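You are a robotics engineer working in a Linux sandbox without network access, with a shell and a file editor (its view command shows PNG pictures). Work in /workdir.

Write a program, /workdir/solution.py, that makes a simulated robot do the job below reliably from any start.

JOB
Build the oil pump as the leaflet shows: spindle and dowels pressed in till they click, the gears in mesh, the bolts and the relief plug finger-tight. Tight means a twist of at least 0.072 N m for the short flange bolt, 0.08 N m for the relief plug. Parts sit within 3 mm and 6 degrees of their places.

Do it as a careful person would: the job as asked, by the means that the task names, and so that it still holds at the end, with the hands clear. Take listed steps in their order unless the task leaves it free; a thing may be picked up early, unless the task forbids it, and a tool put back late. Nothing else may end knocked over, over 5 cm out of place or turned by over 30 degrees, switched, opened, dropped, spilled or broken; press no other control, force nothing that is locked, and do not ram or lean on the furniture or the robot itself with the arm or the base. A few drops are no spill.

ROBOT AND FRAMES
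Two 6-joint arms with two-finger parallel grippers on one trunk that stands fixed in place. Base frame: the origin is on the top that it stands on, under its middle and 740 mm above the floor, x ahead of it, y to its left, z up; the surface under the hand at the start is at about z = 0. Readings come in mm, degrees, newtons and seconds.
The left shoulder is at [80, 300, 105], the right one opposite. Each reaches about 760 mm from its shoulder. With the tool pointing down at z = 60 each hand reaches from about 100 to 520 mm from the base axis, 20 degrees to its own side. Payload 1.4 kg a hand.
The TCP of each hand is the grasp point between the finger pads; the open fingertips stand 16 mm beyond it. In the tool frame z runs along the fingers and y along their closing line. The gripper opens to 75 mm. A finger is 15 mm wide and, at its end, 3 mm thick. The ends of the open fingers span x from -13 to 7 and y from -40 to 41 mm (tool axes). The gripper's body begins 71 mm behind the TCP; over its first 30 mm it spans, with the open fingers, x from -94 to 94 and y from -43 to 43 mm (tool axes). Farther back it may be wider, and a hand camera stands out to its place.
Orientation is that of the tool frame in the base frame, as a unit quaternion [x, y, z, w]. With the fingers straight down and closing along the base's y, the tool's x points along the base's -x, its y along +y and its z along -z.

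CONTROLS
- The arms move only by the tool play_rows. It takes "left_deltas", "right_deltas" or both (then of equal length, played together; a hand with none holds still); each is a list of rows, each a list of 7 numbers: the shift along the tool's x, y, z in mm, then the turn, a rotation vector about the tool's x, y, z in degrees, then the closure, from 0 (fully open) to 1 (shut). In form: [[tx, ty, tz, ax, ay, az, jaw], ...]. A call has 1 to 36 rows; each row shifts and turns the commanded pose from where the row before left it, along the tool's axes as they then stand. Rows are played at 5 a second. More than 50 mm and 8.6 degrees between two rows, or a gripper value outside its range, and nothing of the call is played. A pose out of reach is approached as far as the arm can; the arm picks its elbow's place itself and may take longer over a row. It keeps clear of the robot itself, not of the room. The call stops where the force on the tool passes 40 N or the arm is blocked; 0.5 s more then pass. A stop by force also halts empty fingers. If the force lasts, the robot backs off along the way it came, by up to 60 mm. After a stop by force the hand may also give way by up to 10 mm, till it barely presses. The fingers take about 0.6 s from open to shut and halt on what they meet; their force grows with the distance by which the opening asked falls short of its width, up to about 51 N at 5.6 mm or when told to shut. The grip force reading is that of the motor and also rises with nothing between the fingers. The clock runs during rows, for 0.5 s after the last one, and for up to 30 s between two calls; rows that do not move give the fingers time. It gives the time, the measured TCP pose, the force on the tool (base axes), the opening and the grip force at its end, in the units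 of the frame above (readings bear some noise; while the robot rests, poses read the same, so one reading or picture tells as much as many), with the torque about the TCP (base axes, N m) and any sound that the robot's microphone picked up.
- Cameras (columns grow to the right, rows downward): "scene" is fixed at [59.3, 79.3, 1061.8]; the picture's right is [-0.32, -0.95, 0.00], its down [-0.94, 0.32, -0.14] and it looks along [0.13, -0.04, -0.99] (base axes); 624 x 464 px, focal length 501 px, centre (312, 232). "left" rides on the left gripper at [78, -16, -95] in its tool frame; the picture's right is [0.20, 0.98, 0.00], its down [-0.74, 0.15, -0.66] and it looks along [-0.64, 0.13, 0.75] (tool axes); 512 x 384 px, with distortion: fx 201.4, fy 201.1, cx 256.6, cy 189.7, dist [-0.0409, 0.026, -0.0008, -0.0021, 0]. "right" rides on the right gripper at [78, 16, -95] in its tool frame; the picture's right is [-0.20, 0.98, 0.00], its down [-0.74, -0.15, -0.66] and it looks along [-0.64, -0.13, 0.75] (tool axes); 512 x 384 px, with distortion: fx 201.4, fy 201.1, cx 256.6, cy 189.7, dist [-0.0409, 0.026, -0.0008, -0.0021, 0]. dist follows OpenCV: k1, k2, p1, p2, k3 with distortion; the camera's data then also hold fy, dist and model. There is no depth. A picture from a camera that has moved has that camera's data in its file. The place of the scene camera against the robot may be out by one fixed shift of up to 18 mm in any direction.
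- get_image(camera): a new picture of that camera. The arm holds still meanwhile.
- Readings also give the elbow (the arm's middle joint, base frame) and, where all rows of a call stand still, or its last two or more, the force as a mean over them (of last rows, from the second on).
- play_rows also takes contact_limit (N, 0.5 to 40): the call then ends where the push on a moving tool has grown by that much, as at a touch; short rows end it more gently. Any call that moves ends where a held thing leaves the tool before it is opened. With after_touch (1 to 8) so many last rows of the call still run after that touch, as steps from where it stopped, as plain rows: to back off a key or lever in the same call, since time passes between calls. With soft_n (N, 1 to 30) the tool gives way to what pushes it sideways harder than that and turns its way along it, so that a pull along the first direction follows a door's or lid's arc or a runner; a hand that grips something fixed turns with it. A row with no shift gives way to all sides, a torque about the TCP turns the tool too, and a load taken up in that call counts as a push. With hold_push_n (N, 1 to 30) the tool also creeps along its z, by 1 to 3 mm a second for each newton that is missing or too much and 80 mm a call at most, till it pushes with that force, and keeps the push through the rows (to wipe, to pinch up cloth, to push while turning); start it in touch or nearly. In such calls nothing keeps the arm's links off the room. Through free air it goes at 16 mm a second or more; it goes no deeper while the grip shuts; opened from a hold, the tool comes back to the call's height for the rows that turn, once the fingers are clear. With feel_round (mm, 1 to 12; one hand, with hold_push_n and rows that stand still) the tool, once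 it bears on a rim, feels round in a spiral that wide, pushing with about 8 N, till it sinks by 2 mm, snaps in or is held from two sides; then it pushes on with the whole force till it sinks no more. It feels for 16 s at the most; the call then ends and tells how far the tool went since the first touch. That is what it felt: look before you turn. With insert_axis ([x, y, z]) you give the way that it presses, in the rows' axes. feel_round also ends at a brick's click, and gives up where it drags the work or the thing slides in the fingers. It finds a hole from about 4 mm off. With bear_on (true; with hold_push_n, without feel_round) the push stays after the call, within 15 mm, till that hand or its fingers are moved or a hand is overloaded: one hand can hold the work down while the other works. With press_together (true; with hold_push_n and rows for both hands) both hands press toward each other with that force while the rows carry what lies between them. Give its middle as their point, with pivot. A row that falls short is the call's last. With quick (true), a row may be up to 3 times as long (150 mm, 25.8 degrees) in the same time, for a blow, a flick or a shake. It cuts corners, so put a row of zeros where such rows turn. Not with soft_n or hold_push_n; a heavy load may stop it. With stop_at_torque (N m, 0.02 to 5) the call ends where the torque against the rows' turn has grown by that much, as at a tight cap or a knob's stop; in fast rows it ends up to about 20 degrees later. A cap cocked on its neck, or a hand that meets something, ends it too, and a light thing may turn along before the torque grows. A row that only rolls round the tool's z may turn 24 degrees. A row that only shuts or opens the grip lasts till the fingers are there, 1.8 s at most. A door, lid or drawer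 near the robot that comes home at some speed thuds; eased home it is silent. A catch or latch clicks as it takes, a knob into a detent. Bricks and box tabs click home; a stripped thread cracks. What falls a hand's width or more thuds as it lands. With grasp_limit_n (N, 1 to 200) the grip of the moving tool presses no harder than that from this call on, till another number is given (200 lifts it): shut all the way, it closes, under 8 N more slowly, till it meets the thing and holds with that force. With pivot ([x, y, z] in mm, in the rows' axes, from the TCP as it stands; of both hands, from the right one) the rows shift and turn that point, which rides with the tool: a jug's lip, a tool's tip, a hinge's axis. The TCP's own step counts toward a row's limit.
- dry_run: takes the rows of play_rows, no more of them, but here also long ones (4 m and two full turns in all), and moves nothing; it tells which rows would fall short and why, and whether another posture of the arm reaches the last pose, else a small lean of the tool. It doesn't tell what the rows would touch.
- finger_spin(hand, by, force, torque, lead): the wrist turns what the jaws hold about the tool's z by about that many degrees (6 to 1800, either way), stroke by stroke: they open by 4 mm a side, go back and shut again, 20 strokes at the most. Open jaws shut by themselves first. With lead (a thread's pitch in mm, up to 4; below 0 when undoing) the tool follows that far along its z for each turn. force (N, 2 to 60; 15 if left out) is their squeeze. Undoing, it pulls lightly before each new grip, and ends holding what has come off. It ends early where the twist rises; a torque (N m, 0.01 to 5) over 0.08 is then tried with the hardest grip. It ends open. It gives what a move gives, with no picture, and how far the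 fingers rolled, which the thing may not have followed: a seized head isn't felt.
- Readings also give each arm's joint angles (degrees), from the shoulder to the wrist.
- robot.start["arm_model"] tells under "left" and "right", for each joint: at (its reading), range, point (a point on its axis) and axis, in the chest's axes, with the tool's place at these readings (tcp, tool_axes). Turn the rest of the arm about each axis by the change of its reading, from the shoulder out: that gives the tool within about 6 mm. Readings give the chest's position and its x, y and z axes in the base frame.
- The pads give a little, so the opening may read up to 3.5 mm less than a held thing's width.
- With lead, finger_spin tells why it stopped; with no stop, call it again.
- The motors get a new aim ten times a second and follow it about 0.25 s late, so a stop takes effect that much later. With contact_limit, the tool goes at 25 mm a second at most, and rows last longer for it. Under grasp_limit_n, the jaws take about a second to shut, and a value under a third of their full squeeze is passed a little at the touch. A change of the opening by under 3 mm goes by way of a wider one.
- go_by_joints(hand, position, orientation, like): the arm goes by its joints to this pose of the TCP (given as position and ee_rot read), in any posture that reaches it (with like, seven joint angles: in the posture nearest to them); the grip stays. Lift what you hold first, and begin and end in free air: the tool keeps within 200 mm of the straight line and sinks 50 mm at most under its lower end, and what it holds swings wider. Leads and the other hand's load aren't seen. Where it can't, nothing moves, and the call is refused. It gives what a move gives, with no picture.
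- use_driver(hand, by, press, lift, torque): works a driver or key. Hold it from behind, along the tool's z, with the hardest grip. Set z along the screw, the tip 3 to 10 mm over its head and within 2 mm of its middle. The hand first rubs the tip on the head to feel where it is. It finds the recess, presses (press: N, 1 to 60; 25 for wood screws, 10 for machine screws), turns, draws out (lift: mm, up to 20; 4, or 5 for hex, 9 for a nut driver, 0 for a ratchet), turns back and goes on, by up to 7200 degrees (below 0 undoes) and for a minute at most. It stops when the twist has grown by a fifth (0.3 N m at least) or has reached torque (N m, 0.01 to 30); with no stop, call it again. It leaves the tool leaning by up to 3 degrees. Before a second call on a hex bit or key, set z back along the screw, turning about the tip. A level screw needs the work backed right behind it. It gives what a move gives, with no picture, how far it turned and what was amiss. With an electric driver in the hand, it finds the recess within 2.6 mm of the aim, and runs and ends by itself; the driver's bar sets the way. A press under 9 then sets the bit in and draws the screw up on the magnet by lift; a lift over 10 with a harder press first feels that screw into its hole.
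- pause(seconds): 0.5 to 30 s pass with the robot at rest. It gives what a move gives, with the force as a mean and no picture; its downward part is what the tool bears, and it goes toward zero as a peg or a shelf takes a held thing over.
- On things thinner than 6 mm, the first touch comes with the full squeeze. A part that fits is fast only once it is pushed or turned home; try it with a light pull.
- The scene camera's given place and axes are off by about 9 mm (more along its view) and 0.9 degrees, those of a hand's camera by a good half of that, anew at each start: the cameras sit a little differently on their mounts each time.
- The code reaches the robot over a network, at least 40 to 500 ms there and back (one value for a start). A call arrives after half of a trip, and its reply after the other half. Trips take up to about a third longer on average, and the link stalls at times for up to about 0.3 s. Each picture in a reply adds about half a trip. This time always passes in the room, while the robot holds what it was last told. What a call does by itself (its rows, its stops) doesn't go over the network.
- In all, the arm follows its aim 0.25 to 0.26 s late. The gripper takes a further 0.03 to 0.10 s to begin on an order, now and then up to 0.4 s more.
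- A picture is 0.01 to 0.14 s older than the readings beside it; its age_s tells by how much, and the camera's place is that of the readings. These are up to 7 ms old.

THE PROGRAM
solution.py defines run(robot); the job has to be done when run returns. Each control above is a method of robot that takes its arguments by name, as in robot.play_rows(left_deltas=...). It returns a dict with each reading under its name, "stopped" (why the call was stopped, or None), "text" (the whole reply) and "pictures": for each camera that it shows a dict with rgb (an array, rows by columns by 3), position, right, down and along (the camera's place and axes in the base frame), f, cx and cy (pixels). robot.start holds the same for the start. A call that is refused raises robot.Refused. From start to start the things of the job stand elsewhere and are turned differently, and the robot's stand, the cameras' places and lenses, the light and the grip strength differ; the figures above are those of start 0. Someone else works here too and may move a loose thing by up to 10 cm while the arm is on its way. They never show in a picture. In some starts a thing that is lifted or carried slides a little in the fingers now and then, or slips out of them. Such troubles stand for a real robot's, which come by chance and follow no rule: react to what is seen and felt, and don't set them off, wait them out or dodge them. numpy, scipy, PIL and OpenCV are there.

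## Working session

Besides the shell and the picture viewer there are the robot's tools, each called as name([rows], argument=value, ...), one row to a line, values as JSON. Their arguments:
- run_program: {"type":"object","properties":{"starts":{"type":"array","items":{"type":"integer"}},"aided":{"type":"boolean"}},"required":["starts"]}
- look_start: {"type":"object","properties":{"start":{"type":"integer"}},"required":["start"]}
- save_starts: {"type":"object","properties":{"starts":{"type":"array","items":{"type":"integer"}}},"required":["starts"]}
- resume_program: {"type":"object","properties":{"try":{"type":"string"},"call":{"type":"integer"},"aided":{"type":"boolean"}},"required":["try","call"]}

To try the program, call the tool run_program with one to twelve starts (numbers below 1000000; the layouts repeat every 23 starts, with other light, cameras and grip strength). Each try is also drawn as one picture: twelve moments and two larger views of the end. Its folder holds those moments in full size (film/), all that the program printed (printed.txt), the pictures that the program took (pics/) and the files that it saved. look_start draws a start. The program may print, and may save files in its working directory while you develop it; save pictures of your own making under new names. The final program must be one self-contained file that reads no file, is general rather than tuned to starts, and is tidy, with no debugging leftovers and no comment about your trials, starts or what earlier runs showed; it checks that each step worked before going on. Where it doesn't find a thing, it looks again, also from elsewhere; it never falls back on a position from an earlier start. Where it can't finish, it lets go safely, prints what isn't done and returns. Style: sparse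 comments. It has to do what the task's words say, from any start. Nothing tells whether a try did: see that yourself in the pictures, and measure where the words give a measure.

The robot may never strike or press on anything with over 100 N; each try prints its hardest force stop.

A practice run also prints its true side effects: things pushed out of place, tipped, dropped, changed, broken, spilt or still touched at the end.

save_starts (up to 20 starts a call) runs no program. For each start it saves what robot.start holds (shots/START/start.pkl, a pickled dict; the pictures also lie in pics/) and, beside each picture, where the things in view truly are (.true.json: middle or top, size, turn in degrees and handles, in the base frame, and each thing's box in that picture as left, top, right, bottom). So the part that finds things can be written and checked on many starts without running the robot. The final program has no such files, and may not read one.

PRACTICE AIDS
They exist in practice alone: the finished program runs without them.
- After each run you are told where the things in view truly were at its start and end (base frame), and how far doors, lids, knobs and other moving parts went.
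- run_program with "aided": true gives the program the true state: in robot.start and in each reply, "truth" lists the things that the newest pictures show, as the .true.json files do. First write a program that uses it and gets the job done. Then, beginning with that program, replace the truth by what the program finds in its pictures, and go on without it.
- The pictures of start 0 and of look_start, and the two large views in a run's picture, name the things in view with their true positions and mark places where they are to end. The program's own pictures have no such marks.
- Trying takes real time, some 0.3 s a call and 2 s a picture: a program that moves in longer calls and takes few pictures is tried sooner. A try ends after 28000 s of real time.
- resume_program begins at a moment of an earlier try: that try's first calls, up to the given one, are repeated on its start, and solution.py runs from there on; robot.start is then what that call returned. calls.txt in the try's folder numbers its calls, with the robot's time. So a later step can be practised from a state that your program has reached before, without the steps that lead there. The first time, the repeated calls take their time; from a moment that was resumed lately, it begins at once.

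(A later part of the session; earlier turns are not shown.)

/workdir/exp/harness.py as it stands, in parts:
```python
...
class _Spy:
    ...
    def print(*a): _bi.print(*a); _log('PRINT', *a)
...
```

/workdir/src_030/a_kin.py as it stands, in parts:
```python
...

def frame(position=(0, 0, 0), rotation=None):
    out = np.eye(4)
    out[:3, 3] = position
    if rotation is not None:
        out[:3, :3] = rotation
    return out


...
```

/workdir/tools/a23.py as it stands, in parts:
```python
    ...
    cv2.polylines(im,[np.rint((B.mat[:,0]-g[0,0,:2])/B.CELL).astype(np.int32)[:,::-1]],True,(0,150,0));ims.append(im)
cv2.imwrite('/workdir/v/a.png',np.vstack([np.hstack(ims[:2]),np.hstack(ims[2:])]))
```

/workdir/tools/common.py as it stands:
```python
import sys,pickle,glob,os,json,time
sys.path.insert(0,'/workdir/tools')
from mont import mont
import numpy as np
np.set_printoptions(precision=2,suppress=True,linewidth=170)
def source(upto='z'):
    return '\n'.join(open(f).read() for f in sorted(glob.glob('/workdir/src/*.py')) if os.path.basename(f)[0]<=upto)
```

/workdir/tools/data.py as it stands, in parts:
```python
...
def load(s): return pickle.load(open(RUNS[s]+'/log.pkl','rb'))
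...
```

run_program(starts=[100,101,102,103,104,105,106,107,108,109,110,111], aided=false)

```text
start 100: the program ran to its end; ended at 1246 s after 557 calls; force stops 0; side effects: none; picture: runs/030_start100/film.png
truly, at the start (base frame, mm): oil pump body middle [263.0, -104.0, 25.0], turned 127.0 degrees; idler gear middle [411.0, 166.0, 10.0], turned 111.0 degrees; drive gear middle [341.0, 255.0, 28.0], turned 106.0 degrees; pump cover middle [339.0, -278.0, 8.0], turned 150.0 degrees; relief plunger middle [367.0, -12.0, 9.0], turned 6.0 degrees; idler spindle middle [152.0, -1.0, 20.0], turned 107.0 degrees; dowel middle [200.0, 237.0, 12.0], turned 99.0 degrees; dowel middle [287.0, 55.0, 12.0], turned -172.0 degrees; short flange bolt middle [337.0, -407.0, 18.0], turned 119.0 degrees; short flange bolt middle [176.0, -213.0, 18.0], turned -83.0 degrees; short flange bolt middle [222.0, -223.0, 18.0], turned -52.0 degrees; short flange bolt middle [294.0, -360.0, 18.0], turned 149.0 degrees; relief plug middle [116.0, -194.0, 18.0], turned -130.0 degrees; short bolt holder middle [215.0, -340.0, 11.0], turned -90.0 degrees; leaflet middle [578.0, -117.0, 133.0], turned -77.0 degrees; pump parts holder middle [220.0, 130.0, 7.0], turned -90.0 degrees
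truly, at the end (base frame, mm): oil pump body middle [264.0, -102.0, 25.0], turned 124.0 degrees; idler gear middle [284.0, -131.0, 24.0], turned 51.0 degrees; drive gear middle [266.0, -105.0, 32.0], turned 35.0 degrees; pump cover middle [275.0, -118.0, 42.0], turned 124.0 degrees; idler spindle middle [284.0, -131.0, 23.0], turned -134.0 degrees; dowel middle [250.0, -81.0, 35.0], turned -100.0 degrees; dowel middle [300.0, -155.0, 35.0], turned 10.0 degrees; short flange bolt middle [313.0, -139.0, 42.0], turned -73.0 degrees; short flange bolt middle [280.0, -162.0, 42.0], turned -83.0 degrees; short flange bolt middle [237.0, -97.0, 42.0], turned -12.0 degrees; short flange bolt middle [270.0, -75.0, 42.0], turned -133.0 degrees; relief plug middle [232.0, -53.0, 45.0], turned 14.0 degrees; short bolt holder middle [215.0, -340.0, 11.0], turned -90.0 degrees; pump parts holder middle [220.0, 130.0, 7.0], turned -90.0 degrees
drive gear: it doesn't go in
The pump is built.

start 101: the program ran to its end; ended at 1236 s after 642 calls; force stops 0; side effects: none; picture: runs/030_start101/film.png
truly, at the start (base frame, mm): oil pump body middle [233.0, 122.0, 25.0], turned 0.0 degrees; idler gear middle [366.0, 226.0, 10.0], turned 46.0 degrees; drive gear middle [111.0, 167.0, 28.0], turned 0.0 degrees; pump cover middle [365.0, -11.0, 8.0], turned 86.0 degrees; relief plunger middle [437.0, 218.0, 9.0], turned 126.0 degrees; idler spindle middle [123.0, 375.0, 20.0], turned -154.0 degrees; dowel middle [376.0, 149.0, 12.0], turned -98.0 degrees; dowel middle [195.0, 200.0, 12.0], turned -103.0 degrees; short flange bolt middle [192.0, 23.0, 18.0], turned 26.0 degrees; short flange bolt middle [164.0, -186.0, 18.0], turned 118.0 degrees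; short flange bolt middle [419.0, 162.0, 18.0], turned -102.0 degrees; short flange bolt middle [74.0, -113.0, 18.0], turned -81.0 degrees; relief plug middle [446.0, 43.0, 18.0], turned -78.0 degrees; pump parts holder middle [270.0, 380.0, 7.0], turned -90.0 degrees; short bolt holder middle [265.0, -90.0, 11.0], turned -90.0 degrees; leaflet middle [625.0, 85.0, 133.0], turned -80.0 degrees
truly, at the end (base frame, mm): oil pump body middle [231.0, 124.0, 25.0], turned -5.0 degrees; drive gear middle [227.0, 125.0, 32.0], turned 156.0 degrees; pump cover middle [211.0, 126.0, 42.0], turned -4.0 degrees; relief plunger middle [289.0, 119.0, 17.0], turned 107.0 degrees; dowel middle [256.0, 122.0, 35.0], turned 13.0 degrees; dowel middle [167.0, 129.0, 35.0], turned -98.0 degrees; short flange bolt middle [171.0, 109.0, 42.0], turned 129.0 degrees; short flange bolt middle [249.0, 103.0, 42.0], turned 121.0 degrees; short flange bolt middle [252.0, 143.0, 42.0], turned -57.0 degrees; short flange bolt middle [174.0, 149.0, 42.0], turned -67.0 degrees; relief plug middle [289.0, 119.0, 45.0], turned -84.0 degrees; pump parts holder middle [270.0, 380.0, 7.0], turned -90.0 degrees; short bolt holder middle [265.0, -90.0, 11.0], turned -90.0 degrees
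The pump is built.

start 102: the program ran to its end; ended at 1251 s after 641 calls; force stops 0; side effects: none; picture: runs/030_start102/film.png
truly, at the start (base frame, mm): oil pump body middle [281.0, -3.0, 25.0], turned -149.0 degrees; idler gear middle [115.0, 158.0, 10.0], turned -5.0 degrees; drive gear middle [446.0, 184.0, 28.0], turned 78.0 degrees; pump cover middle [440.0, -274.0, 8.0], turned 1.0 degrees; relief plunger middle [396.0, 24.0, 9.0], turned -112.0 degrees; idler spindle middle [141.0, 103.0, 20.0], turned 162.0 degrees; dowel middle [363.0, 155.0, 12.0], turned -27.0 degrees; dowel middle [440.0, 332.0, 12.0], turned 142.0 degrees; short flange bolt middle [150.0, -116.0, 18.0], turned 32.0 degrees; short flange bolt middle [399.0, -115.0, 18.0], turned 84.0 degrees; short flange bolt middle [107.0, -182.0, 18.0], turned 84.0 degrees; short flange bolt middle [463.0, -159.0, 18.0], turned -78.0 degrees; relief plug middle [64.0, -50.0, 18.0], turned 66.0 degrees; pump parts holder middle [270.0, 280.0, 7.0], turned -90.0 degrees; short bolt holder middle [265.0, -190.0, 11.0], turned -90.0 degrees; leaflet middle [609.0, 87.0, 133.0], turned -95.0 degrees
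truly, at the end (base frame, mm): oil pump body middle [281.0, -1.0, 25.0], turned -156.0 degrees; drive gear middle [284.0, -1.0, 32.0], turned -89.0 degrees; pump cover middle [298.0, 7.0, 42.0], turned -156.0 degrees; relief plunger middle [227.0, -26.0, 17.0], turned 43.0 degrees; dowel middle [339.0, 25.0, 35.0], turned 87.0 degrees; dowel middle [258.0, -12.0, 35.0], turned -8.0 degrees; short flange bolt middle [326.0, 41.0, 42.0], turned 76.0 degrees; short flange bolt middle [271.0, -28.0, 42.0], turned 107.0 degrees; short flange bolt middle [342.0, 4.0, 42.0], turned 128.0 degrees; short flange bolt middle [255.0, 9.0, 42.0], turned 116.0 degrees; relief plug middle [227.0, -25.0, 45.0], turned 143.0 degrees; pump parts holder middle [270.0, 280.0, 7.0], turned -90.0 degrees; short bolt holder middle [265.0, -190.0, 11.0], turned -90.0 degrees
The pump is built.

start 103: the program ran to its end; ended at 1279 s after 662 calls; force stops 0; side effects: none; picture: runs/030_start103/film.png
truly, at the start (base frame, mm): oil pump body middle [319.0, 165.0, 25.0], turned -91.0 degrees; idler gear middle [418.0, 53.0, 10.0], turned -131.0 degrees; drive gear middle [95.0, 426.0, 28.0], turned 176.0 degrees; pump cover middle [349.0, -213.0, 8.0], turned -167.0 degrees; relief plunger middle [266.0, 27.0, 9.0], turned -178.0 degrees; idler spindle middle [346.0, 330.0, 20.0], turned 171.0 degrees; dowel middle [233.0, 232.0, 12.0], turned -149.0 degrees; dowel middle [223.0, 167.0, 12.0], turned 107.0 degrees; short flange bolt middle [441.0, -31.0, 18.0], turned 125.0 degrees; short flange bolt middle [343.0, -50.0, 18.0], turned 62.0 degrees; short flange bolt middle [187.0, 172.0, 18.0], turned -44.0 degrees; short flange bolt middle [195.0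, 69.0, 18.0], turned -152.0 degrees; relief plug middle [190.0, 4.0, 18.0], turned -14.0 degrees; pump parts holder middle [220.0, 330.0, 7.0], turned -90.0 degrees; leaflet middle [580.0, 162.0, 133.0], turned -88.0 degrees; short bolt holder middle [215.0, -140.0, 11.0], turned -90.0 degrees
truly, at the end (base frame, mm): oil pump body middle [319.0, 163.0, 25.0], turned -91.0 degrees; drive gear middle [320.0, 167.0, 32.0], turned 26.0 degrees; pump cover middle [319.0, 183.0, 42.0], turned -91.0 degrees; relief plunger middle [318.0, 105.0, 17.0], turned 27.0 degrees; dowel middle [321.0, 227.0, 35.0], turned 55.0 degrees; dowel middle [318.0, 138.0, 35.0], turned 0.0 degrees; short flange bolt middle [299.0, 144.0, 42.0], turned -68.0 degrees; short flange bolt middle [340.0, 221.0, 42.0], turned 102.0 degrees; short flange bolt middle [338.0, 143.0, 42.0], turned -64.0 degrees; short flange bolt middle [300.0, 222.0, 42.0], turned 58.0 degrees; relief plug middle [318.0, 105.0, 45.0], turned 11.0 degrees; pump parts holder middle [220.0, 330.0, 7.0], turned -90.0 degrees; short bolt holder middle [215.0, -140.0, 11.0], turned -90.0 degrees
relief plug: it is no longer where it was
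The pump is built.

start 104: the program ran to its end; ended at 1079 s after 565 calls; force stops 0; side effects: none; picture: runs/030_start104/film.png
truly, at the start (base frame, mm): oil pump body middle [347.0, -142.0, 25.0], turned 23.0 degrees; idler gear middle [296.0, -15.0, 10.0], turned -119.0 degrees; drive gear middle [314.0, 345.0, 28.0], turned 137.0 degrees; pump cover middle [211.0, 12.0, 8.0], turned 102.0 degrees; relief plunger middle [404.0, 110.0, 9.0], turned 38.0 degrees; idler spindle middle [343.0, 9.0, 20.0], turned -6.0 degrees; dowel middle [188.0, -78.0, 12.0], turned -107.0 degrees; dowel middle [365.0, 115.0, 12.0], turned -178.0 degrees; short flange bolt middle [335.0, 42.0, 18.0], turned 177.0 degrees; short flange bolt middle [354.0, -57.0, 18.0], turned -141.0 degrees; short flange bolt middle [437.0, -19.0, 18.0], turned -127.0 degrees; short flange bolt middle [465.0, 39.0, 18.0], turned 57.0 degrees; relief plug middle [386.0, -258.0, 18.0], turned -59.0 degrees; short bolt holder middle [265.0, -290.0, 11.0], turned -90.0 degrees; pump parts holder middle [270.0, 180.0, 7.0], turned -90.0 degrees; leaflet middle [627.0, -72.0, 133.0], turned -79.0 degrees
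truly, at the end (base frame, mm): oil pump body middle [350.0, -142.0, 25.0], turned 17.0 degrees; drive gear middle [347.0, -143.0, 32.0], turned -43.0 degrees; pump cover middle [331.0, -148.0, 42.0], turned 17.0 degrees; relief plunger middle [406.0, -125.0, 17.0], turned 85.0 degrees; dowel middle [374.0, -135.0, 35.0], turned 28.0 degrees; short flange bolt middle [363.0, -117.0, 42.0], turned 110.0 degrees; short flange bolt middle [300.0, -178.0, 42.0], turned -38.0 degrees; short flange bolt middle [288.0, -140.0, 42.0], turned -152.0 degrees; short flange bolt middle [375.0, -155.0, 42.0], turned -11.0 degrees; relief plug middle [406.0, -125.0, 45.0], turned 68.0 degrees; short bolt holder middle [265.0, -290.0, 11.0], turned -90.0 degrees; pump parts holder middle [270.0, 180.0, 7.0], turned -90.0 degrees
cover: it slipped from the fingers
bolt: it slipped from the fingers
The pump is built.

start 105: the program ran to its end; ended at 1160 s after 556 calls; force stops 0; side effects: none; picture: runs/030_start105/film.png
truly, at the start (base frame, mm): oil pump body middle [115.0, 76.0, 25.0], turned -89.0 degrees; idler gear middle [414.0, 299.0, 10.0], turned 167.0 degrees; drive gear middle [266.0, 515.0, 28.0], turned 178.0 degrees; pump cover middle [334.0, 108.0, 8.0], turned -73.0 degrees; relief plunger middle [405.0, 196.0, 9.0], turned -49.0 degrees; idler spindle middle [516.0, 396.0, 20.0], turned -19.0 degrees; dowel middle [449.0, 168.0, 12.0], turned 82.0 degrees; dowel middle [350.0, 239.0, 12.0], turned -63.0 degrees; short flange bolt middle [335.0, -64.0, 18.0], turned 24.0 degrees; short flange bolt middle [196.0, 86.0, 18.0], turned -21.0 degrees; short flange bolt middle [220.0, 22.0, 18.0], turned 50.0 degrees; short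 flange bolt middle [177.0, -98.0, 18.0], turned 57.0 degrees; relief plug middle [354.0, -109.0, 18.0], turned -163.0 degrees; pump parts holder middle [270.0, 380.0, 7.0], turned -90.0 degrees; short bolt holder middle [265.0, -90.0, 11.0], turned -90.0 degrees; leaflet middle [616.0, 54.0, 133.0], turned -100.0 degrees
truly, at the end (base frame, mm): oil pump body middle [136.0, 95.0, 25.0], turned -98.0 degrees; drive gear middle [137.0, 99.0, 32.0], turned 43.0 degrees; pump cover middle [139.0, 114.0, 42.0], turned -98.0 degrees; relief plunger middle [128.0, 37.0, 17.0], turned 108.0 degrees; dowel middle [145.0, 158.0, 35.0], turned -137.0 degrees; dowel middle [133.0, 70.0, 35.0], turned 174.0 degrees; short flange bolt middle [114.0, 78.0, 42.0], turned 160.0 degrees; short flange bolt middle [164.0, 150.0, 42.0], turned 17.0 degrees; short flange bolt middle [124.0, 156.0, 42.0], turned 164.0 degrees; short flange bolt middle [154.0, 73.0, 42.0], turned -4.0 degrees; relief plug middle [129.0, 37.0, 45.0], turned -85.0 degrees; pump parts holder middle [270.0, 380.0, 7.0], turned -90.0 degrees; short bolt holder middle [265.0, -90.0, 11.0], turned -90.0 degrees
plunger: it is no longer where it was
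The pump is built.

start 106: the program ran to its end; ended at 1150 s after 614 calls; force stops 0; side effects: none; picture: runs/030_start106/film.png
truly, at the start (base frame, mm): oil pump body middle [232.0, 103.0, 25.0], turned -4.0 degrees; idler gear middle [465.0, 517.0, 10.0], turned -65.0 degrees; drive gear middle [360.0, 337.0, 28.0], turned 73.0 degrees; pump cover middle [471.0, -48.0, 8.0], turned 164.0 degrees; relief plunger middle [167.0, 200.0, 9.0], turned 179.0 degrees; idler spindle middle [355.0, 123.0, 20.0], turned 93.0 degrees; dowel middle [130.0, 198.0, 12.0], turned 37.0 degrees; dowel middle [407.0, 269.0, 12.0], turned 10.0 degrees; short flange bolt middle [403.0, 225.0, 18.0], turned -97.0 degrees; short flange bolt middle [438.0, -162.0, 18.0], turned 179.0 degrees; short flange bolt middle [315.0, 0.0, 18.0], turned 17.0 degrees; short flange bolt middle [365.0, -151.0, 18.0], turned 166.0 degrees; relief plug middle [119.0, 67.0, 18.0], turned -61.0 degrees; leaflet middle [539.0, 242.0, 133.0], turned -93.0 degrees; pump parts holder middle [270.0, 380.0, 7.0], turned -90.0 degrees; short bolt holder middle [265.0, -90.0, 11.0], turned -90.0 degrees
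truly, at the end (base frame, mm): oil pump body middle [234.0, 101.0, 25.0], turned -5.0 degrees; drive gear middle [230.0, 102.0, 32.0], turned 165.0 degrees; pump cover middle [215.0, 103.0, 42.0], turned -5.0 degrees; relief plunger middle [293.0, 96.0, 17.0], turned -171.0 degrees; dowel middle [259.0, 99.0, 35.0], turned 48.0 degrees; dowel middle [171.0, 107.0, 35.0], turned -49.0 degrees; short flange bolt middle [256.0, 119.0, 42.0], turned 51.0 degrees; short flange bolt middle [252.0, 79.0, 42.0], turned -80.0 degrees; short flange bolt middle [174.0, 86.0, 42.0], turned -171.0 degrees; short flange bolt middle [178.0, 126.0, 42.0], turned -174.0 degrees; relief plug middle [293.0, 96.0, 45.0], turned 158.0 degrees; pump parts holder middle [270.0, 380.0, 7.0], turned -90.0 degrees; short bolt holder middle [265.0, -90.0, 11.0], turned -90.0 degrees
cover: the right hand doesn't get to its place
cover: it is no longer where it was
cover: it is no longer where it was
The pump is built.

start 107: the program ran to its end; ended at 1203 s after 592 calls; force stops 0; side effects: none; picture: runs/030_start107/film.png
truly, at the start (base frame, mm): oil pump body middle [368.0, 199.0, 25.0], turned -2.0 degrees; idler gear middle [216.0, 208.0, 10.0], turned 29.0 degrees; drive gear middle [408.0, 291.0, 28.0], turned -157.0 degrees; pump cover middle [165.0, 101.0, 8.0], turned -30.0 degrees; relief plunger middle [222.0, 516.0, 9.0], turned -130.0 degrees; idler spindle middle [391.0, 380.0, 20.0], turned 147.0 degrees; dowel middle [143.0, 239.0, 12.0], turned -179.0 degrees; dowel middle [138.0, 296.0, 12.0], turned -28.0 degrees; short flange bolt middle [409.0, -173.0, 18.0], turned -54.0 degrees; short flange bolt middle [320.0, 79.0, 18.0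], turned 167.0 degrees; short flange bolt middle [441.0, 67.0, 18.0], turned -134.0 degrees; short flange bolt middle [267.0, 128.0, 18.0], turned 100.0 degrees; relief plug middle [257.0, -205.0, 18.0], turned -18.0 degrees; pump parts holder middle [270.0, 380.0, 7.0], turned -90.0 degrees; short bolt holder middle [265.0, -90.0, 11.0], turned -90.0 degrees; leaflet middle [612.0, 89.0, 133.0], turned -101.0 degrees
truly, at the end (base frame, mm): oil pump body middle [367.0, 197.0, 25.0], turned -6.0 degrees; drive gear middle [364.0, 197.0, 32.0], turned -56.0 degrees; pump cover middle [347.0, 199.0, 42.0], turned -6.0 degrees; relief plunger middle [425.0, 191.0, 17.0], turned -117.0 degrees; dowel middle [303.0, 204.0, 35.0], turned 47.0 degrees; dowel middle [392.0, 194.0, 35.0], turned 30.0 degrees; short flange bolt middle [384.0, 175.0, 42.0], turned 55.0 degrees; short flange bolt middle [306.0, 183.0, 42.0], turned -154.0 degrees; short flange bolt middle [388.0, 215.0, 42.0], turned -112.0 degrees; short flange bolt middle [311.0, 223.0, 42.0], turned 168.0 degrees; relief plug middle [425.0, 191.0, 45.0], turned 98.0 degrees; pump parts holder middle [270.0, 380.0, 7.0], turned -90.0 degrees; short bolt holder middle [265.0, -90.0, 11.0], turned -90.0 degrees
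The pump is built.

start 108: the program ran to its end; ended at 1085 s after 555 calls; force stops 0; side effects: none; picture: runs/030_start108/film.png
truly, at the start (base frame, mm): oil pump body middle [294.0, 177.0, 25.0], turned -31.0 degrees; idler gear middle [497.0, 559.0, 10.0], turned -119.0 degrees; drive gear middle [452.0, 146.0, 28.0], turned -76.0 degrees; pump cover middle [297.0, -178.0, 8.0], turned -146.0 degrees; relief plunger middle [422.0, 95.0, 9.0], turned -45.0 degrees; idler spindle middle [578.0, 288.0, 20.0], turned 29.0 degrees; dowel middle [311.0, 269.0, 12.0], turned -10.0 degrees; dowel middle [473.0, 225.0, 12.0], turned 13.0 degrees; short flange bolt middle [422.0, 197.0, 18.0], turned 155.0 degrees; short flange bolt middle [325.0, 395.0, 18.0], turned 112.0 degrees; short flange bolt middle [123.0, 82.0, 18.0], turned -116.0 degrees; short flange bolt middle [329.0, 7.0, 18.0], turned 10.0 degrees; relief plug middle [483.0, 84.0, 18.0], turned 93.0 degrees; pump parts holder middle [530.0, 361.0, 7.0], turned -135.0 degrees; leaflet middle [572.0, -15.0, 133.0], turned -134.0 degrees; short bolt holder middle [194.0, 32.0, 11.0], turned -135.0 degrees
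truly, at the end (base frame, mm): oil pump body middle [296.0, 175.0, 25.0], turned -33.0 degrees; drive gear middle [292.0, 177.0, 32.0], turned -134.0 degrees; pump cover middle [279.0, 186.0, 42.0], turned -33.0 degrees; relief plunger middle [344.0, 143.0, 17.0], turned -159.0 degrees; dowel middle [317.0, 162.0, 35.0], turned -133.0 degrees; dowel middle [242.0, 210.0, 35.0], turned 13.0 degrees; short flange bolt middle [323.0, 181.0, 42.0], turned 110.0 degrees; short flange bolt middle [301.0, 148.0, 42.0], turned 109.0 degrees; short flange bolt middle [236.0, 191.0, 42.0], turned -29.0 degrees; short flange bolt middle [258.0, 224.0, 42.0], turned 41.0 degrees; relief plug middle [345.0, 143.0, 45.0], turned 69.0 degrees; grey bench bin middle [28.0, -735.0, 38.0], turned -139.0 degrees; pump parts holder middle [530.0, 361.0, 7.0], turned -135.0 degrees
The pump is built.

start 109: the program ran to its end; ended at 1335 s after 601 calls; force stops 0; side effects: none; picture: runs/030_start109/film.png
truly, at the start (base frame, mm): oil pump body middle [359.0, -33.0, 25.0], turned 44.0 degrees; idler gear middle [385.0, 130.0, 10.0], turned -50.0 degrees; drive gear middle [174.0, 270.0, 28.0], turned 65.0 degrees; pump cover middle [424.0, -267.0, 8.0], turned -4.0 degrees; relief plunger middle [286.0, 250.0, 9.0], turned -144.0 degrees; idler spindle middle [434.0, 199.0, 20.0], turned 148.0 degrees; dowel middle [331.0, 268.0, 12.0], turned 0.0 degrees; dowel middle [28.0, 88.0, 12.0], turned 22.0 degrees; short flange bolt middle [403.0, -134.0, 18.0], turned -38.0 degrees; short flange bolt middle [242.0, -149.0, 18.0], turned 80.0 degrees; short flange bolt middle [218.0, -52.0, 18.0], turned -71.0 degrees; short flange bolt middle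 [241.0, -110.0, 18.0], turned -117.0 degrees; relief plug middle [316.0, -179.0, 18.0], turned -56.0 degrees; short bolt holder middle [265.0, -340.0, 11.0], turned -90.0 degrees; pump parts holder middle [270.0, 130.0, 7.0], turned -90.0 degrees; leaflet middle [618.0, -66.0, 133.0], turned -85.0 degrees
truly, at the end (base frame, mm): oil pump body middle [332.0, -13.0, 25.0], turned 42.0 degrees; drive gear middle [329.0, -15.0, 32.0], turned -168.0 degrees; pump cover middle [317.0, -26.0, 42.0], turned 42.0 degrees; relief plunger middle [376.0, 26.0, 17.0], turned 47.0 degrees; dowel middle [284.0, -55.0, 35.0], turned -62.0 degrees; dowel middle [351.0, 4.0, 35.0], turned 61.0 degrees; short flange bolt middle [302.0, -66.0, 42.0], turned 37.0 degrees; short flange bolt middle [275.0, -37.0, 42.0], turned 106.0 degrees; short flange bolt middle [333.0, 15.0, 42.0], turned 145.0 degrees; short flange bolt middle [360.0, -15.0, 42.0], turned -176.0 degrees; relief plug middle [376.0, 26.0, 45.0], turned 102.0 degrees; short bolt holder middle [265.0, -340.0, 11.0], turned -90.0 degrees; pump parts holder middle [270.0, 130.0, 7.0], turned -90.0 degrees
The pump is built.

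start 110: the program ran to its end; ended at 1162 s after 551 calls; force stops 0; side effects: none; picture: runs/030_start110/film.png
truly, at the start (base frame, mm): oil pump body middle [155.0, -2.0, 25.0], turned 74.0 degrees; idler gear middle [346.0, 104.0, 10.0], turned 147.0 degrees; drive gear middle [201.0, 356.0, 28.0], turned 173.0 degrees; pump cover middle [363.0, -59.0, 8.0], turned 87.0 degrees; relief plunger middle [142.0, 243.0, 9.0], turned -15.0 degrees; idler spindle middle [404.0, 240.0, 20.0], turned 128.0 degrees; dowel middle [261.0, 40.0, 12.0], turned -47.0 degrees; dowel middle [288.0, -77.0, 12.0], turned -65.0 degrees; short flange bolt middle [398.0, -230.0, 18.0], turned 22.0 degrees; short flange bolt middle [422.0, 45.0, 18.0], turned -123.0 degrees; short flange bolt middle [203.0, -348.0, 18.0], turned 1.0 degrees; short flange bolt middle [358.0, 49.0, 18.0], turned -89.0 degrees; relief plug middle [386.0, -285.0, 18.0], turned -168.0 degrees; pump parts holder middle [270.0, 230.0, 7.0], turned -90.0 degrees; short bolt holder middle [265.0, -240.0, 11.0], turned -90.0 degrees; leaflet middle [580.0, 6.0, 133.0], turned -90.0 degrees
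truly, at the end (base frame, mm): oil pump body middle [153.0, -4.0, 25.0], turned 65.0 degrees; drive gear middle [152.0, -8.0, 32.0], turned -85.0 degrees; pump cover middle [145.0, -22.0, 42.0], turned 65.0 degrees; relief plunger middle [178.0, 49.0, 17.0], turned 3.0 degrees; dowel middle [164.0, 18.0, 35.0], turned -153.0 degrees; dowel middle [126.0, -62.0, 36.0], turned -55.0 degrees; short flange bolt middle [143.0, 22.0, 42.0], turned 48.0 degrees; short flange bolt middle [180.0, 5.0, 42.0], turned -12.0 degrees; short flange bolt middle [110.0, -49.0, 42.0], turned 137.0 degrees; short flange bolt middle [146.0, -66.0, 42.0], turned 1.0 degrees; relief plug middle [178.0, 49.0, 45.0], turned -135.0 degrees; short bolt holder middle [265.0, -240.0, 11.0], turned -90.0 degrees; pump parts holder middle [270.0, 230.0, 7.0], turned -90.0 degrees
The pump is built.

start 111: the program ran to its end; ended at 2205 s after 957 calls; force stops 0; side effects: none; picture: runs/030_start111/film.png
truly, at the start (base frame, mm): oil pump body middle [127.0, -73.0, 25.0], turned -57.0 degrees; idler gear middle [278.0, -229.0, 10.0], turned 73.0 degrees; drive gear middle [429.0, -112.0, 28.0], turned 162.0 degrees; pump cover middle [388.0, -355.0, 8.0], turned -97.0 degrees; relief plunger middle [405.0, -22.0, 9.0], turned 137.0 degrees; idler spindle middle [198.0, 78.0, 20.0], turned 137.0 degrees; dowel middle [454.0, 13.0, 12.0], turned 62.0 degrees; dowel middle [220.0, 226.0, 12.0], turned -82.0 degrees; short flange bolt middle [363.0, -261.0, 18.0], turned -121.0 degrees; short flange bolt middle [245.0, -46.0, 18.0], turned -46.0 degrees; short flange bolt middle [225.0, -271.0, 18.0], turned -26.0 degrees; short flange bolt middle [151.0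, -279.0, 18.0], turned -49.0 degrees; short bolt holder middle [265.0, -390.0, 11.0], turned -90.0 degrees; leaflet middle [634.0, -208.0, 133.0], turned -88.0 degrees; pump parts holder middle [270.0, 80.0, 7.0], turned -90.0 degrees; red bench bin middle [690.0, 330.0, 38.0], turned -88.0 degrees
truly, at the end (base frame, mm): oil pump body middle [126.0, -73.0, 25.0], turned -57.0 degrees; idler gear middle [107.0, -43.0, 24.0], turned 65.0 degrees; drive gear middle [133.0, 93.0, 28.0], turned 22.0 degrees; pump cover middle [388.0, -355.0, 8.0], turned -97.0 degrees; relief plunger middle [405.0, -22.0, 9.0], turned 137.0 degrees; idler spindle middle [107.0, -44.0, 23.0], turned 44.0 degrees; dowel middle [91.0, -19.0, 35.0], turned -131.0 degrees; dowel middle [140.0, -94.0, 35.0], turned -162.0 degrees; short flange bolt middle [363.0, -261.0, 18.0], turned -121.0 degrees; short flange bolt middle [245.0, -46.0, 18.0], turned -46.0 degrees; short flange bolt middle [225.0, -271.0, 18.0], turned -26.0 degrees; short flange bolt middle [151.0, -279.0, 18.0], turned -49.0 degrees; relief plug middle [215.0, -528.0, 18.0], turned -87.0 degrees; short bolt holder middle [265.0, -390.0, 11.0], turned -90.0 degrees; pump parts holder middle [270.0, 80.0, 7.0], turned -90.0 degrees
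drive gear: it slipped from the fingers
drive gear: the fingers missed it
drive gear: the fingers missed it
drive gear: the fingers missed it
drive gear: the fingers missed it
drive gear: the drive gear isn't to be seen
drive gear: the fingers missed it
drive gear: the fingers missed it
drive gear: it slipped from the fingers
drive gear: the fingers missed it
drive gear: the fingers missed it
drive gear: the fingers missed it
drive gear: the fingers missed it
drive gear: the drive gear isn't to be seen
drive gear: the fingers missed it
Stopped: gave up on the drive gear
Not fitted: drive gear, cover, bolt, bolt, bolt, bolt, plunger, relief plug
```

View /workdir/runs/030_start111/film.png

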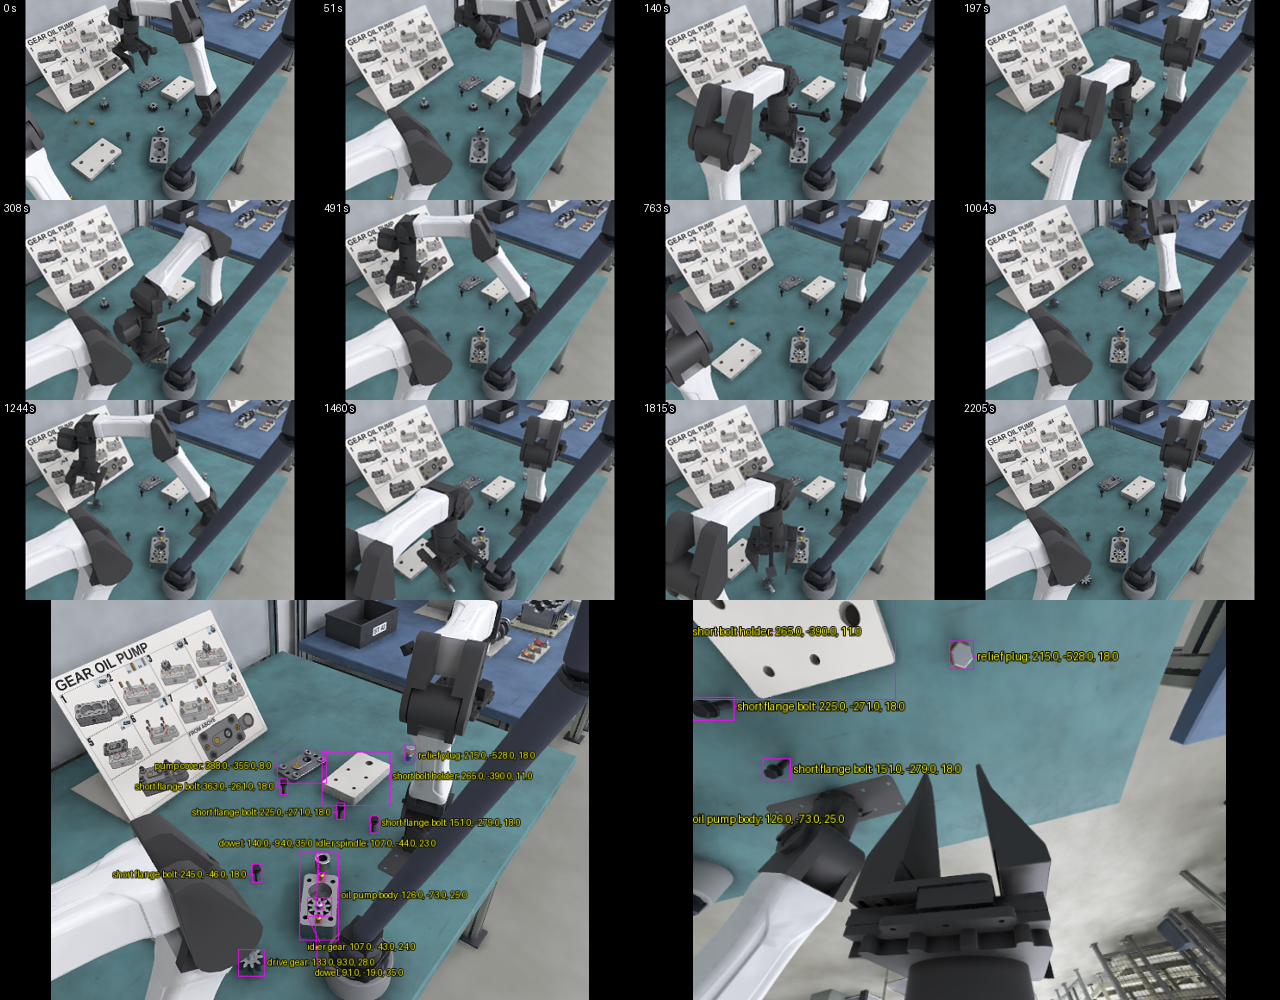

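```bash
cd /workdir; ls runs/030_start111 runs/030_start111/pics | head -30; ls runs/030_start111/pics | wc -l; sed -n 1,3p runs/030_start111/calls.txt; sed -n 170,290p runs/030_start111/calls.txt | cut -c1-170
```

```text
runs/030_start111:
calls.txt
film
film.png
pics
printed.txt
solution.py

runs/030_start111/pics:
000_left.json
000_left.png
000_right.json
000_right.png
000_scene.json
000_scene.png
003_left.json
003_left.png
008_left.json
008_left.png
012_left.json
012_left.png
016_left.json
016_left.png
019_left.json
019_left.png
023_left.json
023_left.png
027_left.json
027_left.png
031_left.json
456
1 1.4 s dry_run
2 4.7 s play_rows
3 5.0 s get_image
170 314.4 s play_rows
171 314.6 s get_image
172 315.4 s dry_run
173 316.8 s play_rows
174 320.2 s play_rows
175 322.7 s play_rows
176 323.9 s play_rows
177 326.2 s play_rows
178 327.4 s play_rows
179 327.9 s dry_run
180 332.4 s play_rows
181 332.7 s get_image
182 333.1 s dry_run
183 336.5 s play_rows
184 336.8 s get_image
185 337.2 s dry_run
186 340.6 s play_rows
187 340.9 s get_image
188 353.4 s dry_run
189 356.7 s play_rows
190 357.0 s get_image
191 359.0 s dry_run
192 360.4 s play_rows
193 364.4 s play_rows
194 367.0 s play_rows
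195 369.6 s play_rows
196 372.1 s play_rows
197 374.7 s play_rows
198 376.0 s play_rows
199 377.1 s play_rows
200 378.3 s play_rows
201 380.5 s play_rows
202 380.8 s dry_run
203 384.1 s play_rows
204 386.6 s play_rows
205 386.9 s get_image
206 387.3 s dry_run
207 390.7 s play_rows
208 391.0 s get_image
209 391.4 s dry_run
210 394.8 s play_rows
211 395.2 s get_image
212 407.1 s dry_run
213 410.6 s play_rows
214 410.9 s get_image
215 412.3 s dry_run
216 413.7 s play_rows
217 417.7 s play_rows
218 420.3 s play_rows
219 422.9 s play_rows
220 425.5 s play_rows
221 428.1 s play_rows
222 429.2 s play_rows
223 430.4 s play_rows
224 431.7 s play_rows
225 433.9 s play_rows
226 434.3 s dry_run
227 437.7 s play_rows
228 437.9 s get_image
229 438.4 s dry_run
230 441.8 s play_rows
231 444.4 s play_rows
232 444.6 s get_image
233 445.1 s dry_run
234 448.4 s play_rows
235 448.7 s get_image
236 459.8 s dry_run
237 463.1 s play_rows
238 463.4 s get_image
239 464.9 s dry_run
240 466.2 s play_rows
241 470.2 s play_rows
242 472.8 s play_rows
243 475.4 s play_rows
244 478.0 s play_rows
245 480.5 s play_rows
246 481.7 s play_rows
247 482.9 s play_rows
248 484.2 s play_rows
249 486.4 s play_rows
250 486.8 s dry_run
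251 490.1 s play_rows
252 490.4 s get_image
253 490.9 s dry_run
254 494.2 s play_rows
255 494.5 s get_image
256 495.0 s dry_run
257 498.4 s play_rows
258 498.7 s get_image
259 513.1 s dry_run
260 521.1 s play_rows
261 522.1 s play_rows
262 523.5 s play_rows
263 528.3 s dry_run
264 536.1 s play_rows
265 536.3 s get_image
266 537.4 s dry_run
267 540.4 s play_rows
268 540.7 s get_image
269 542.6 s dry_run
270 550.0 s play_rows
271 550.3 s get_image
272 551.2 s dry_run
273 553.4 s play_rows
274 553.6 s get_image
275 554.8 s dry_run
276 556.7 s play_rows
277 557.0 s get_image
278 558.8 s play_rows
279 559.3 s dry_run
280 561.3 s play_rows
281 561.6 s get_image
282 562.5 s dry_run
283 565.9 s play_rows
284 566.1 s get_image
285 567.0 s dry_run
286 569.0 s play_rows
287 569.3 s get_image
288 569.7 s dry_run
289 572.0 s play_rows
290 572.4 s dry_run
```

```bash
cd /workdir/tools; cat rp.py; cat lk.py; cat ../runs/030_start111/pics/190_*.json; cat > pc.py <<'EOF'
# pc.py run cols size mm x,y,z calls... : crops of a run's own pictures round a place (read camera pose)
import sys,glob,json,cv2,numpy as np
run,cols,size,mm=sys.argv[1],int(sys.argv[2]),int(sys.argv[3]),float(sys.argv[4]);ims=[]
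for a in sys.argv[5:]:
    if ',' in a: P=np.array(eval(a),float);continue
    lo,hi=(map(int,a.split('-')) if '-' in a else (int(a),int(a)))
    for n in range(lo,hi+1):
      for f in glob.glob(f'/workdir/runs/{run}/pics/{n:03d}_*.png'):
        j=json.load(open(f[:-3]+'json'));R=np.column_stack([j['right'],j['down'],j['along']]);c=(P-j['position'])@R
        u=c[:2]/c[2]*j['f']+[j['cx'],j['cy']];h=mm*j['f']/c[2]
        if c[2]<0 or not(0<u[0]<512 and 0<u[1]<384) or (lo!=hi and c[2]>330): continue
        z=size/2/h;im=cv2.warpAffine(cv2.imread(f),np.array([[z,0,size/2-z*u[0]],[0,z,size/2-z*u[1]]]),(size,size),flags=cv2.INTER_CUBIC)
        cv2.putText(im,str(n),(2,12),0,.45,(0,0,255),1);ims.append(im)
while len(ims)%cols: ims.append(0*ims[0])
cv2.imwrite('/workdir/v/a.png',np.vstack([np.hstack(ims[k:k+cols]) for k in range(0,len(ims),cols)]))
EOF
python pc.py 030_start111 6 200 75 429,-112,15 168-260
```

```text
from common import *
exec(source()+open('/workdir/exp/harness.py').read())
def looks(run):
    f=open(glob.glob(f'/workdir/runs/{run}')[0]+'/looks.pkl','rb')
    while True:
        try: yield pickle.load(f)
        except EOFError: return
def upgrade(B):
    for k,v in Bench(B.models).__dict__.items(): B.__dict__.setdefault(k,v)
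    for t in B.things+B.fixtures: t.__dict__.setdefault('vague',False)
def restore(d):
    J=_loads(d['state']);upgrade(J.bench);p=dict(d['picture']);p['rgb']=cv2.imdecode(p['rgb'],-1);R=J.rig;arm=R.arms[d['side']=='right']
    R.call=lambda *a,**k:{'pictures':{d['side']:p}}
    v=R.look(arm);v.rgb=p['rgb'];return J,v,arm
def overlay(v,items,z=2):
    im=cv2.resize(np.ascontiguousarray(v.rgb[...,::-1]),None,fx=z,fy=z,interpolation=cv2.INTER_CUBIC)
    m=cv2.resize(v.free,None,fx=z,fy=z);im[cv2.morphologyEx(m,cv2.MORPH_GRADIENT,np.ones((2,2)))>0]=(255,0,255)
    for pts,c in items:
        for x,y in pts: cv2.circle(im,(int((x+.5)*z),int((y+.5)*z)),1,c,-1)
    return im
def sheet(ims,cols,name):
    h=max(i.shape[0] for i in ims);w=max(i.shape[1] for i in ims);rows=-(-len(ims)//cols);o=np.zeros((h*rows,w*cols,3),np.uint8)
    for k,i in enumerate(ims): o[k//cols*h:k//cols*h+i.shape[0],k%cols*w:k%cols*w+i.shape[1]]=i
    cv2.imwrite('/workdir/v/'+name+'.png',o)
# lk.py run cols scale n1 n2 ... : the pictures of those calls, with the known things drawn in
import sys
exec(open('/workdir/tools/rp.py').read())
run,cols,z=sys.argv[1],int(sys.argv[2]),float(sys.argv[3]);want=list(map(int,sys.argv[4:]));ims=[]
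for d in looks(run):
    if d['n'] in want:
        J,v,arm=restore(d);items=[]
        for k,p in J.bench.contents():
            c=apply(inverse(v.pose)@p,k.corners if k in SMALL else k.edges.points[::3])
            if (c[:,2]>20).all(): items.append((v.pixels(c)[::(7 if k in SMALL else 1)],(0,255,255)))
        im=overlay(v,items,z);cv2.putText(im,str(d['n']),(5,20),0,.7,(0,0,255),2);ims.append(im)
    if d['n']>=max(want): break
sheet(ims,cols,'lk')cat: '../runs/030_start111/pics/190_*.json': No such file or directory
```

View /workdir/v/a.png

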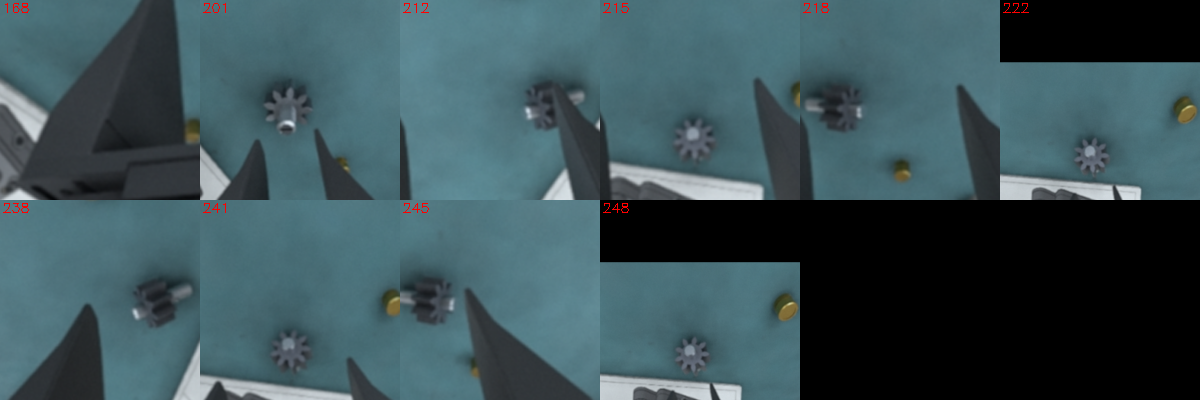

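```bash
cd /workdir/tools; python - <<'EOF'
import glob,json,numpy as np
fs=sorted(glob.glob('/workdir/runs/030_start111/pics/*.json'),key=lambda f:int(f.split('/')[-1].split('_')[0]))[3:]
calls=[l.split() for l in open('/workdir/runs/030_start111/calls.txt')]
g=[i for i,c in enumerate(calls) if c[3]=='get_image']
for k,(f,i) in enumerate(zip(fs,g)):
    nxt=g[k+1] if k+1<len(g) else len(calls)
    if nxt-i>7 and i>160:
        j=json.load(open(f));print(f.split('/')[-1],calls[i][:2],nxt-i,np.round(j['position']),np.round(j['along'],2),[round(float(b[1])-float(a[1]),1) for a,b in zip(calls[i:nxt],calls[i+1:nxt]) if b[3]=='play_rows'])
EOF
ls ../runs/030_start111/film
```

```text
201_right.json ['171', '314.6'] 10 [ 415. -184.  182.] [ 0.15  0.62 -0.77] [1.4, 3.4, 2.5, 1.2, 2.3, 1.2, 4.5]
222_right.json ['190', '357.0'] 15 [ 375. -136.  147.] [ 0.8   0.31 -0.51] [1.4, 4.0, 2.6, 2.6, 2.5, 2.6, 1.3, 1.1, 1.2, 2.2, 3.3, 2.5]
248_right.json ['214', '410.9'] 14 [ 376. -136.  144.] [ 0.81  0.28 -0.52] [1.4, 4.0, 2.6, 2.6, 2.6, 2.6, 1.1, 1.2, 1.3, 2.2, 3.4]
274_right.json ['238', '463.4'] 14 [ 377. -135.  144.] [ 0.81  0.3  -0.51] [1.3, 4.0, 2.6, 2.6, 2.6, 2.5, 1.2, 1.2, 1.3, 2.2, 3.3]
363_right.json ['321', '637.5'] 15 [ 372. -133.  144.] [ 0.81  0.29 -0.52] [1.4, 4.0, 2.6, 2.5, 2.6, 2.6, 1.1, 1.2, 1.2, 2.2, 3.4, 2.6]
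599_right.json ['546', '1164.6'] 14 [ 372. -133.  148.] [ 0.8   0.33 -0.51] [1.3, 4.0, 2.6, 2.6, 2.6, 2.6, 1.2, 1.2, 1.2, 2.2, 3.3]
624_right.json ['570', '1217.7'] 14 [ 379. -141.  145.] [ 0.78  0.36 -0.51] [1.4, 4.0, 2.5, 2.6, 2.6, 2.5, 1.2, 1.2, 1.1, 2.2, 3.4]
648_right.json ['593', '1269.7'] 10 [ 399. -130.  162.] [ 0.68  0.32 -0.66] [1.6, 2.6, 3.8, 1.1, 2.9, 1.4, 3.4]
668_right.json ['612', '1320.7'] 8 [ 391. -135.  166.] [ 0.69  0.32 -0.65] [1.4, 3.8, 1.3, 2.4, 4.4]
676_right.json ['620', '1335.9'] 14 [200.  70. 173.] [-0.73  0.26 -0.63] [4.2, 2.6, 1.4, 1.7, 1.6, 1.2, 1.2, 2.2, 8.1, 2.2, 6.0]
691_left.json ['634', '1393.0'] 10 [  6. 100. 188.] [ 0.68 -0.06 -0.73] [1.4, 3.7, 1.2, 1.2, 1.2, 2.3, 4.8]
710_left.json ['653', '1434.5'] 10 [  8.  99. 190.] [ 0.68 -0.07 -0.73] [1.3, 3.9, 1.1, 1.2, 1.2, 2.1, 4.7]
730_left.json ['672', '1483.8'] 10 [  9.  98. 189.] [ 0.68 -0.07 -0.73] [1.4, 3.8, 1.2, 1.1, 1.2, 2.2, 4.8]
749_left.json ['691', '1526.2'] 10 [  8. 101. 190.] [ 0.68 -0.07 -0.73] [1.3, 3.8, 1.2, 1.2, 1.1, 2.2, 4.8]
978_right.json ['914', '2092.7'] 14 [ 32. 130. 182.] [ 0.59 -0.29 -0.75] [1.3, 3.8, 2.6, 1.2, 1.2, 1.1, 2.2, 6.1, 8.0, 2.1]
1002_left.json ['937', '2154.7'] 10 [-80. 140. 126.] [ 0.95 -0.22 -0.21] [1.4, 4.0, 2.5, 1.2, 2.6, 8.1, 3.3]
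1012_left.json ['947', '2183.3'] 11 [192. 220. 243.] [-0.09 -0.19 -0.98] [5.0, 2.6, 1.5, 1.8, 1.4, 1.2, 1.2, 2.0, 4.8]
00_0s.png
01_51s.png
02_140s.png
03_197s.png
04_308s.png
05_491s.png
06_763s.png
07_1004s.png
08_1244s.png
09_1460s.png
10_1815s.png
11_2205s.png
```

```bash
cd /workdir/tools; python pc.py 030_start111 7 180 75 440,-105,25 624-674 130,90,25 675-700 985-1020
```

```text
(no output)
```

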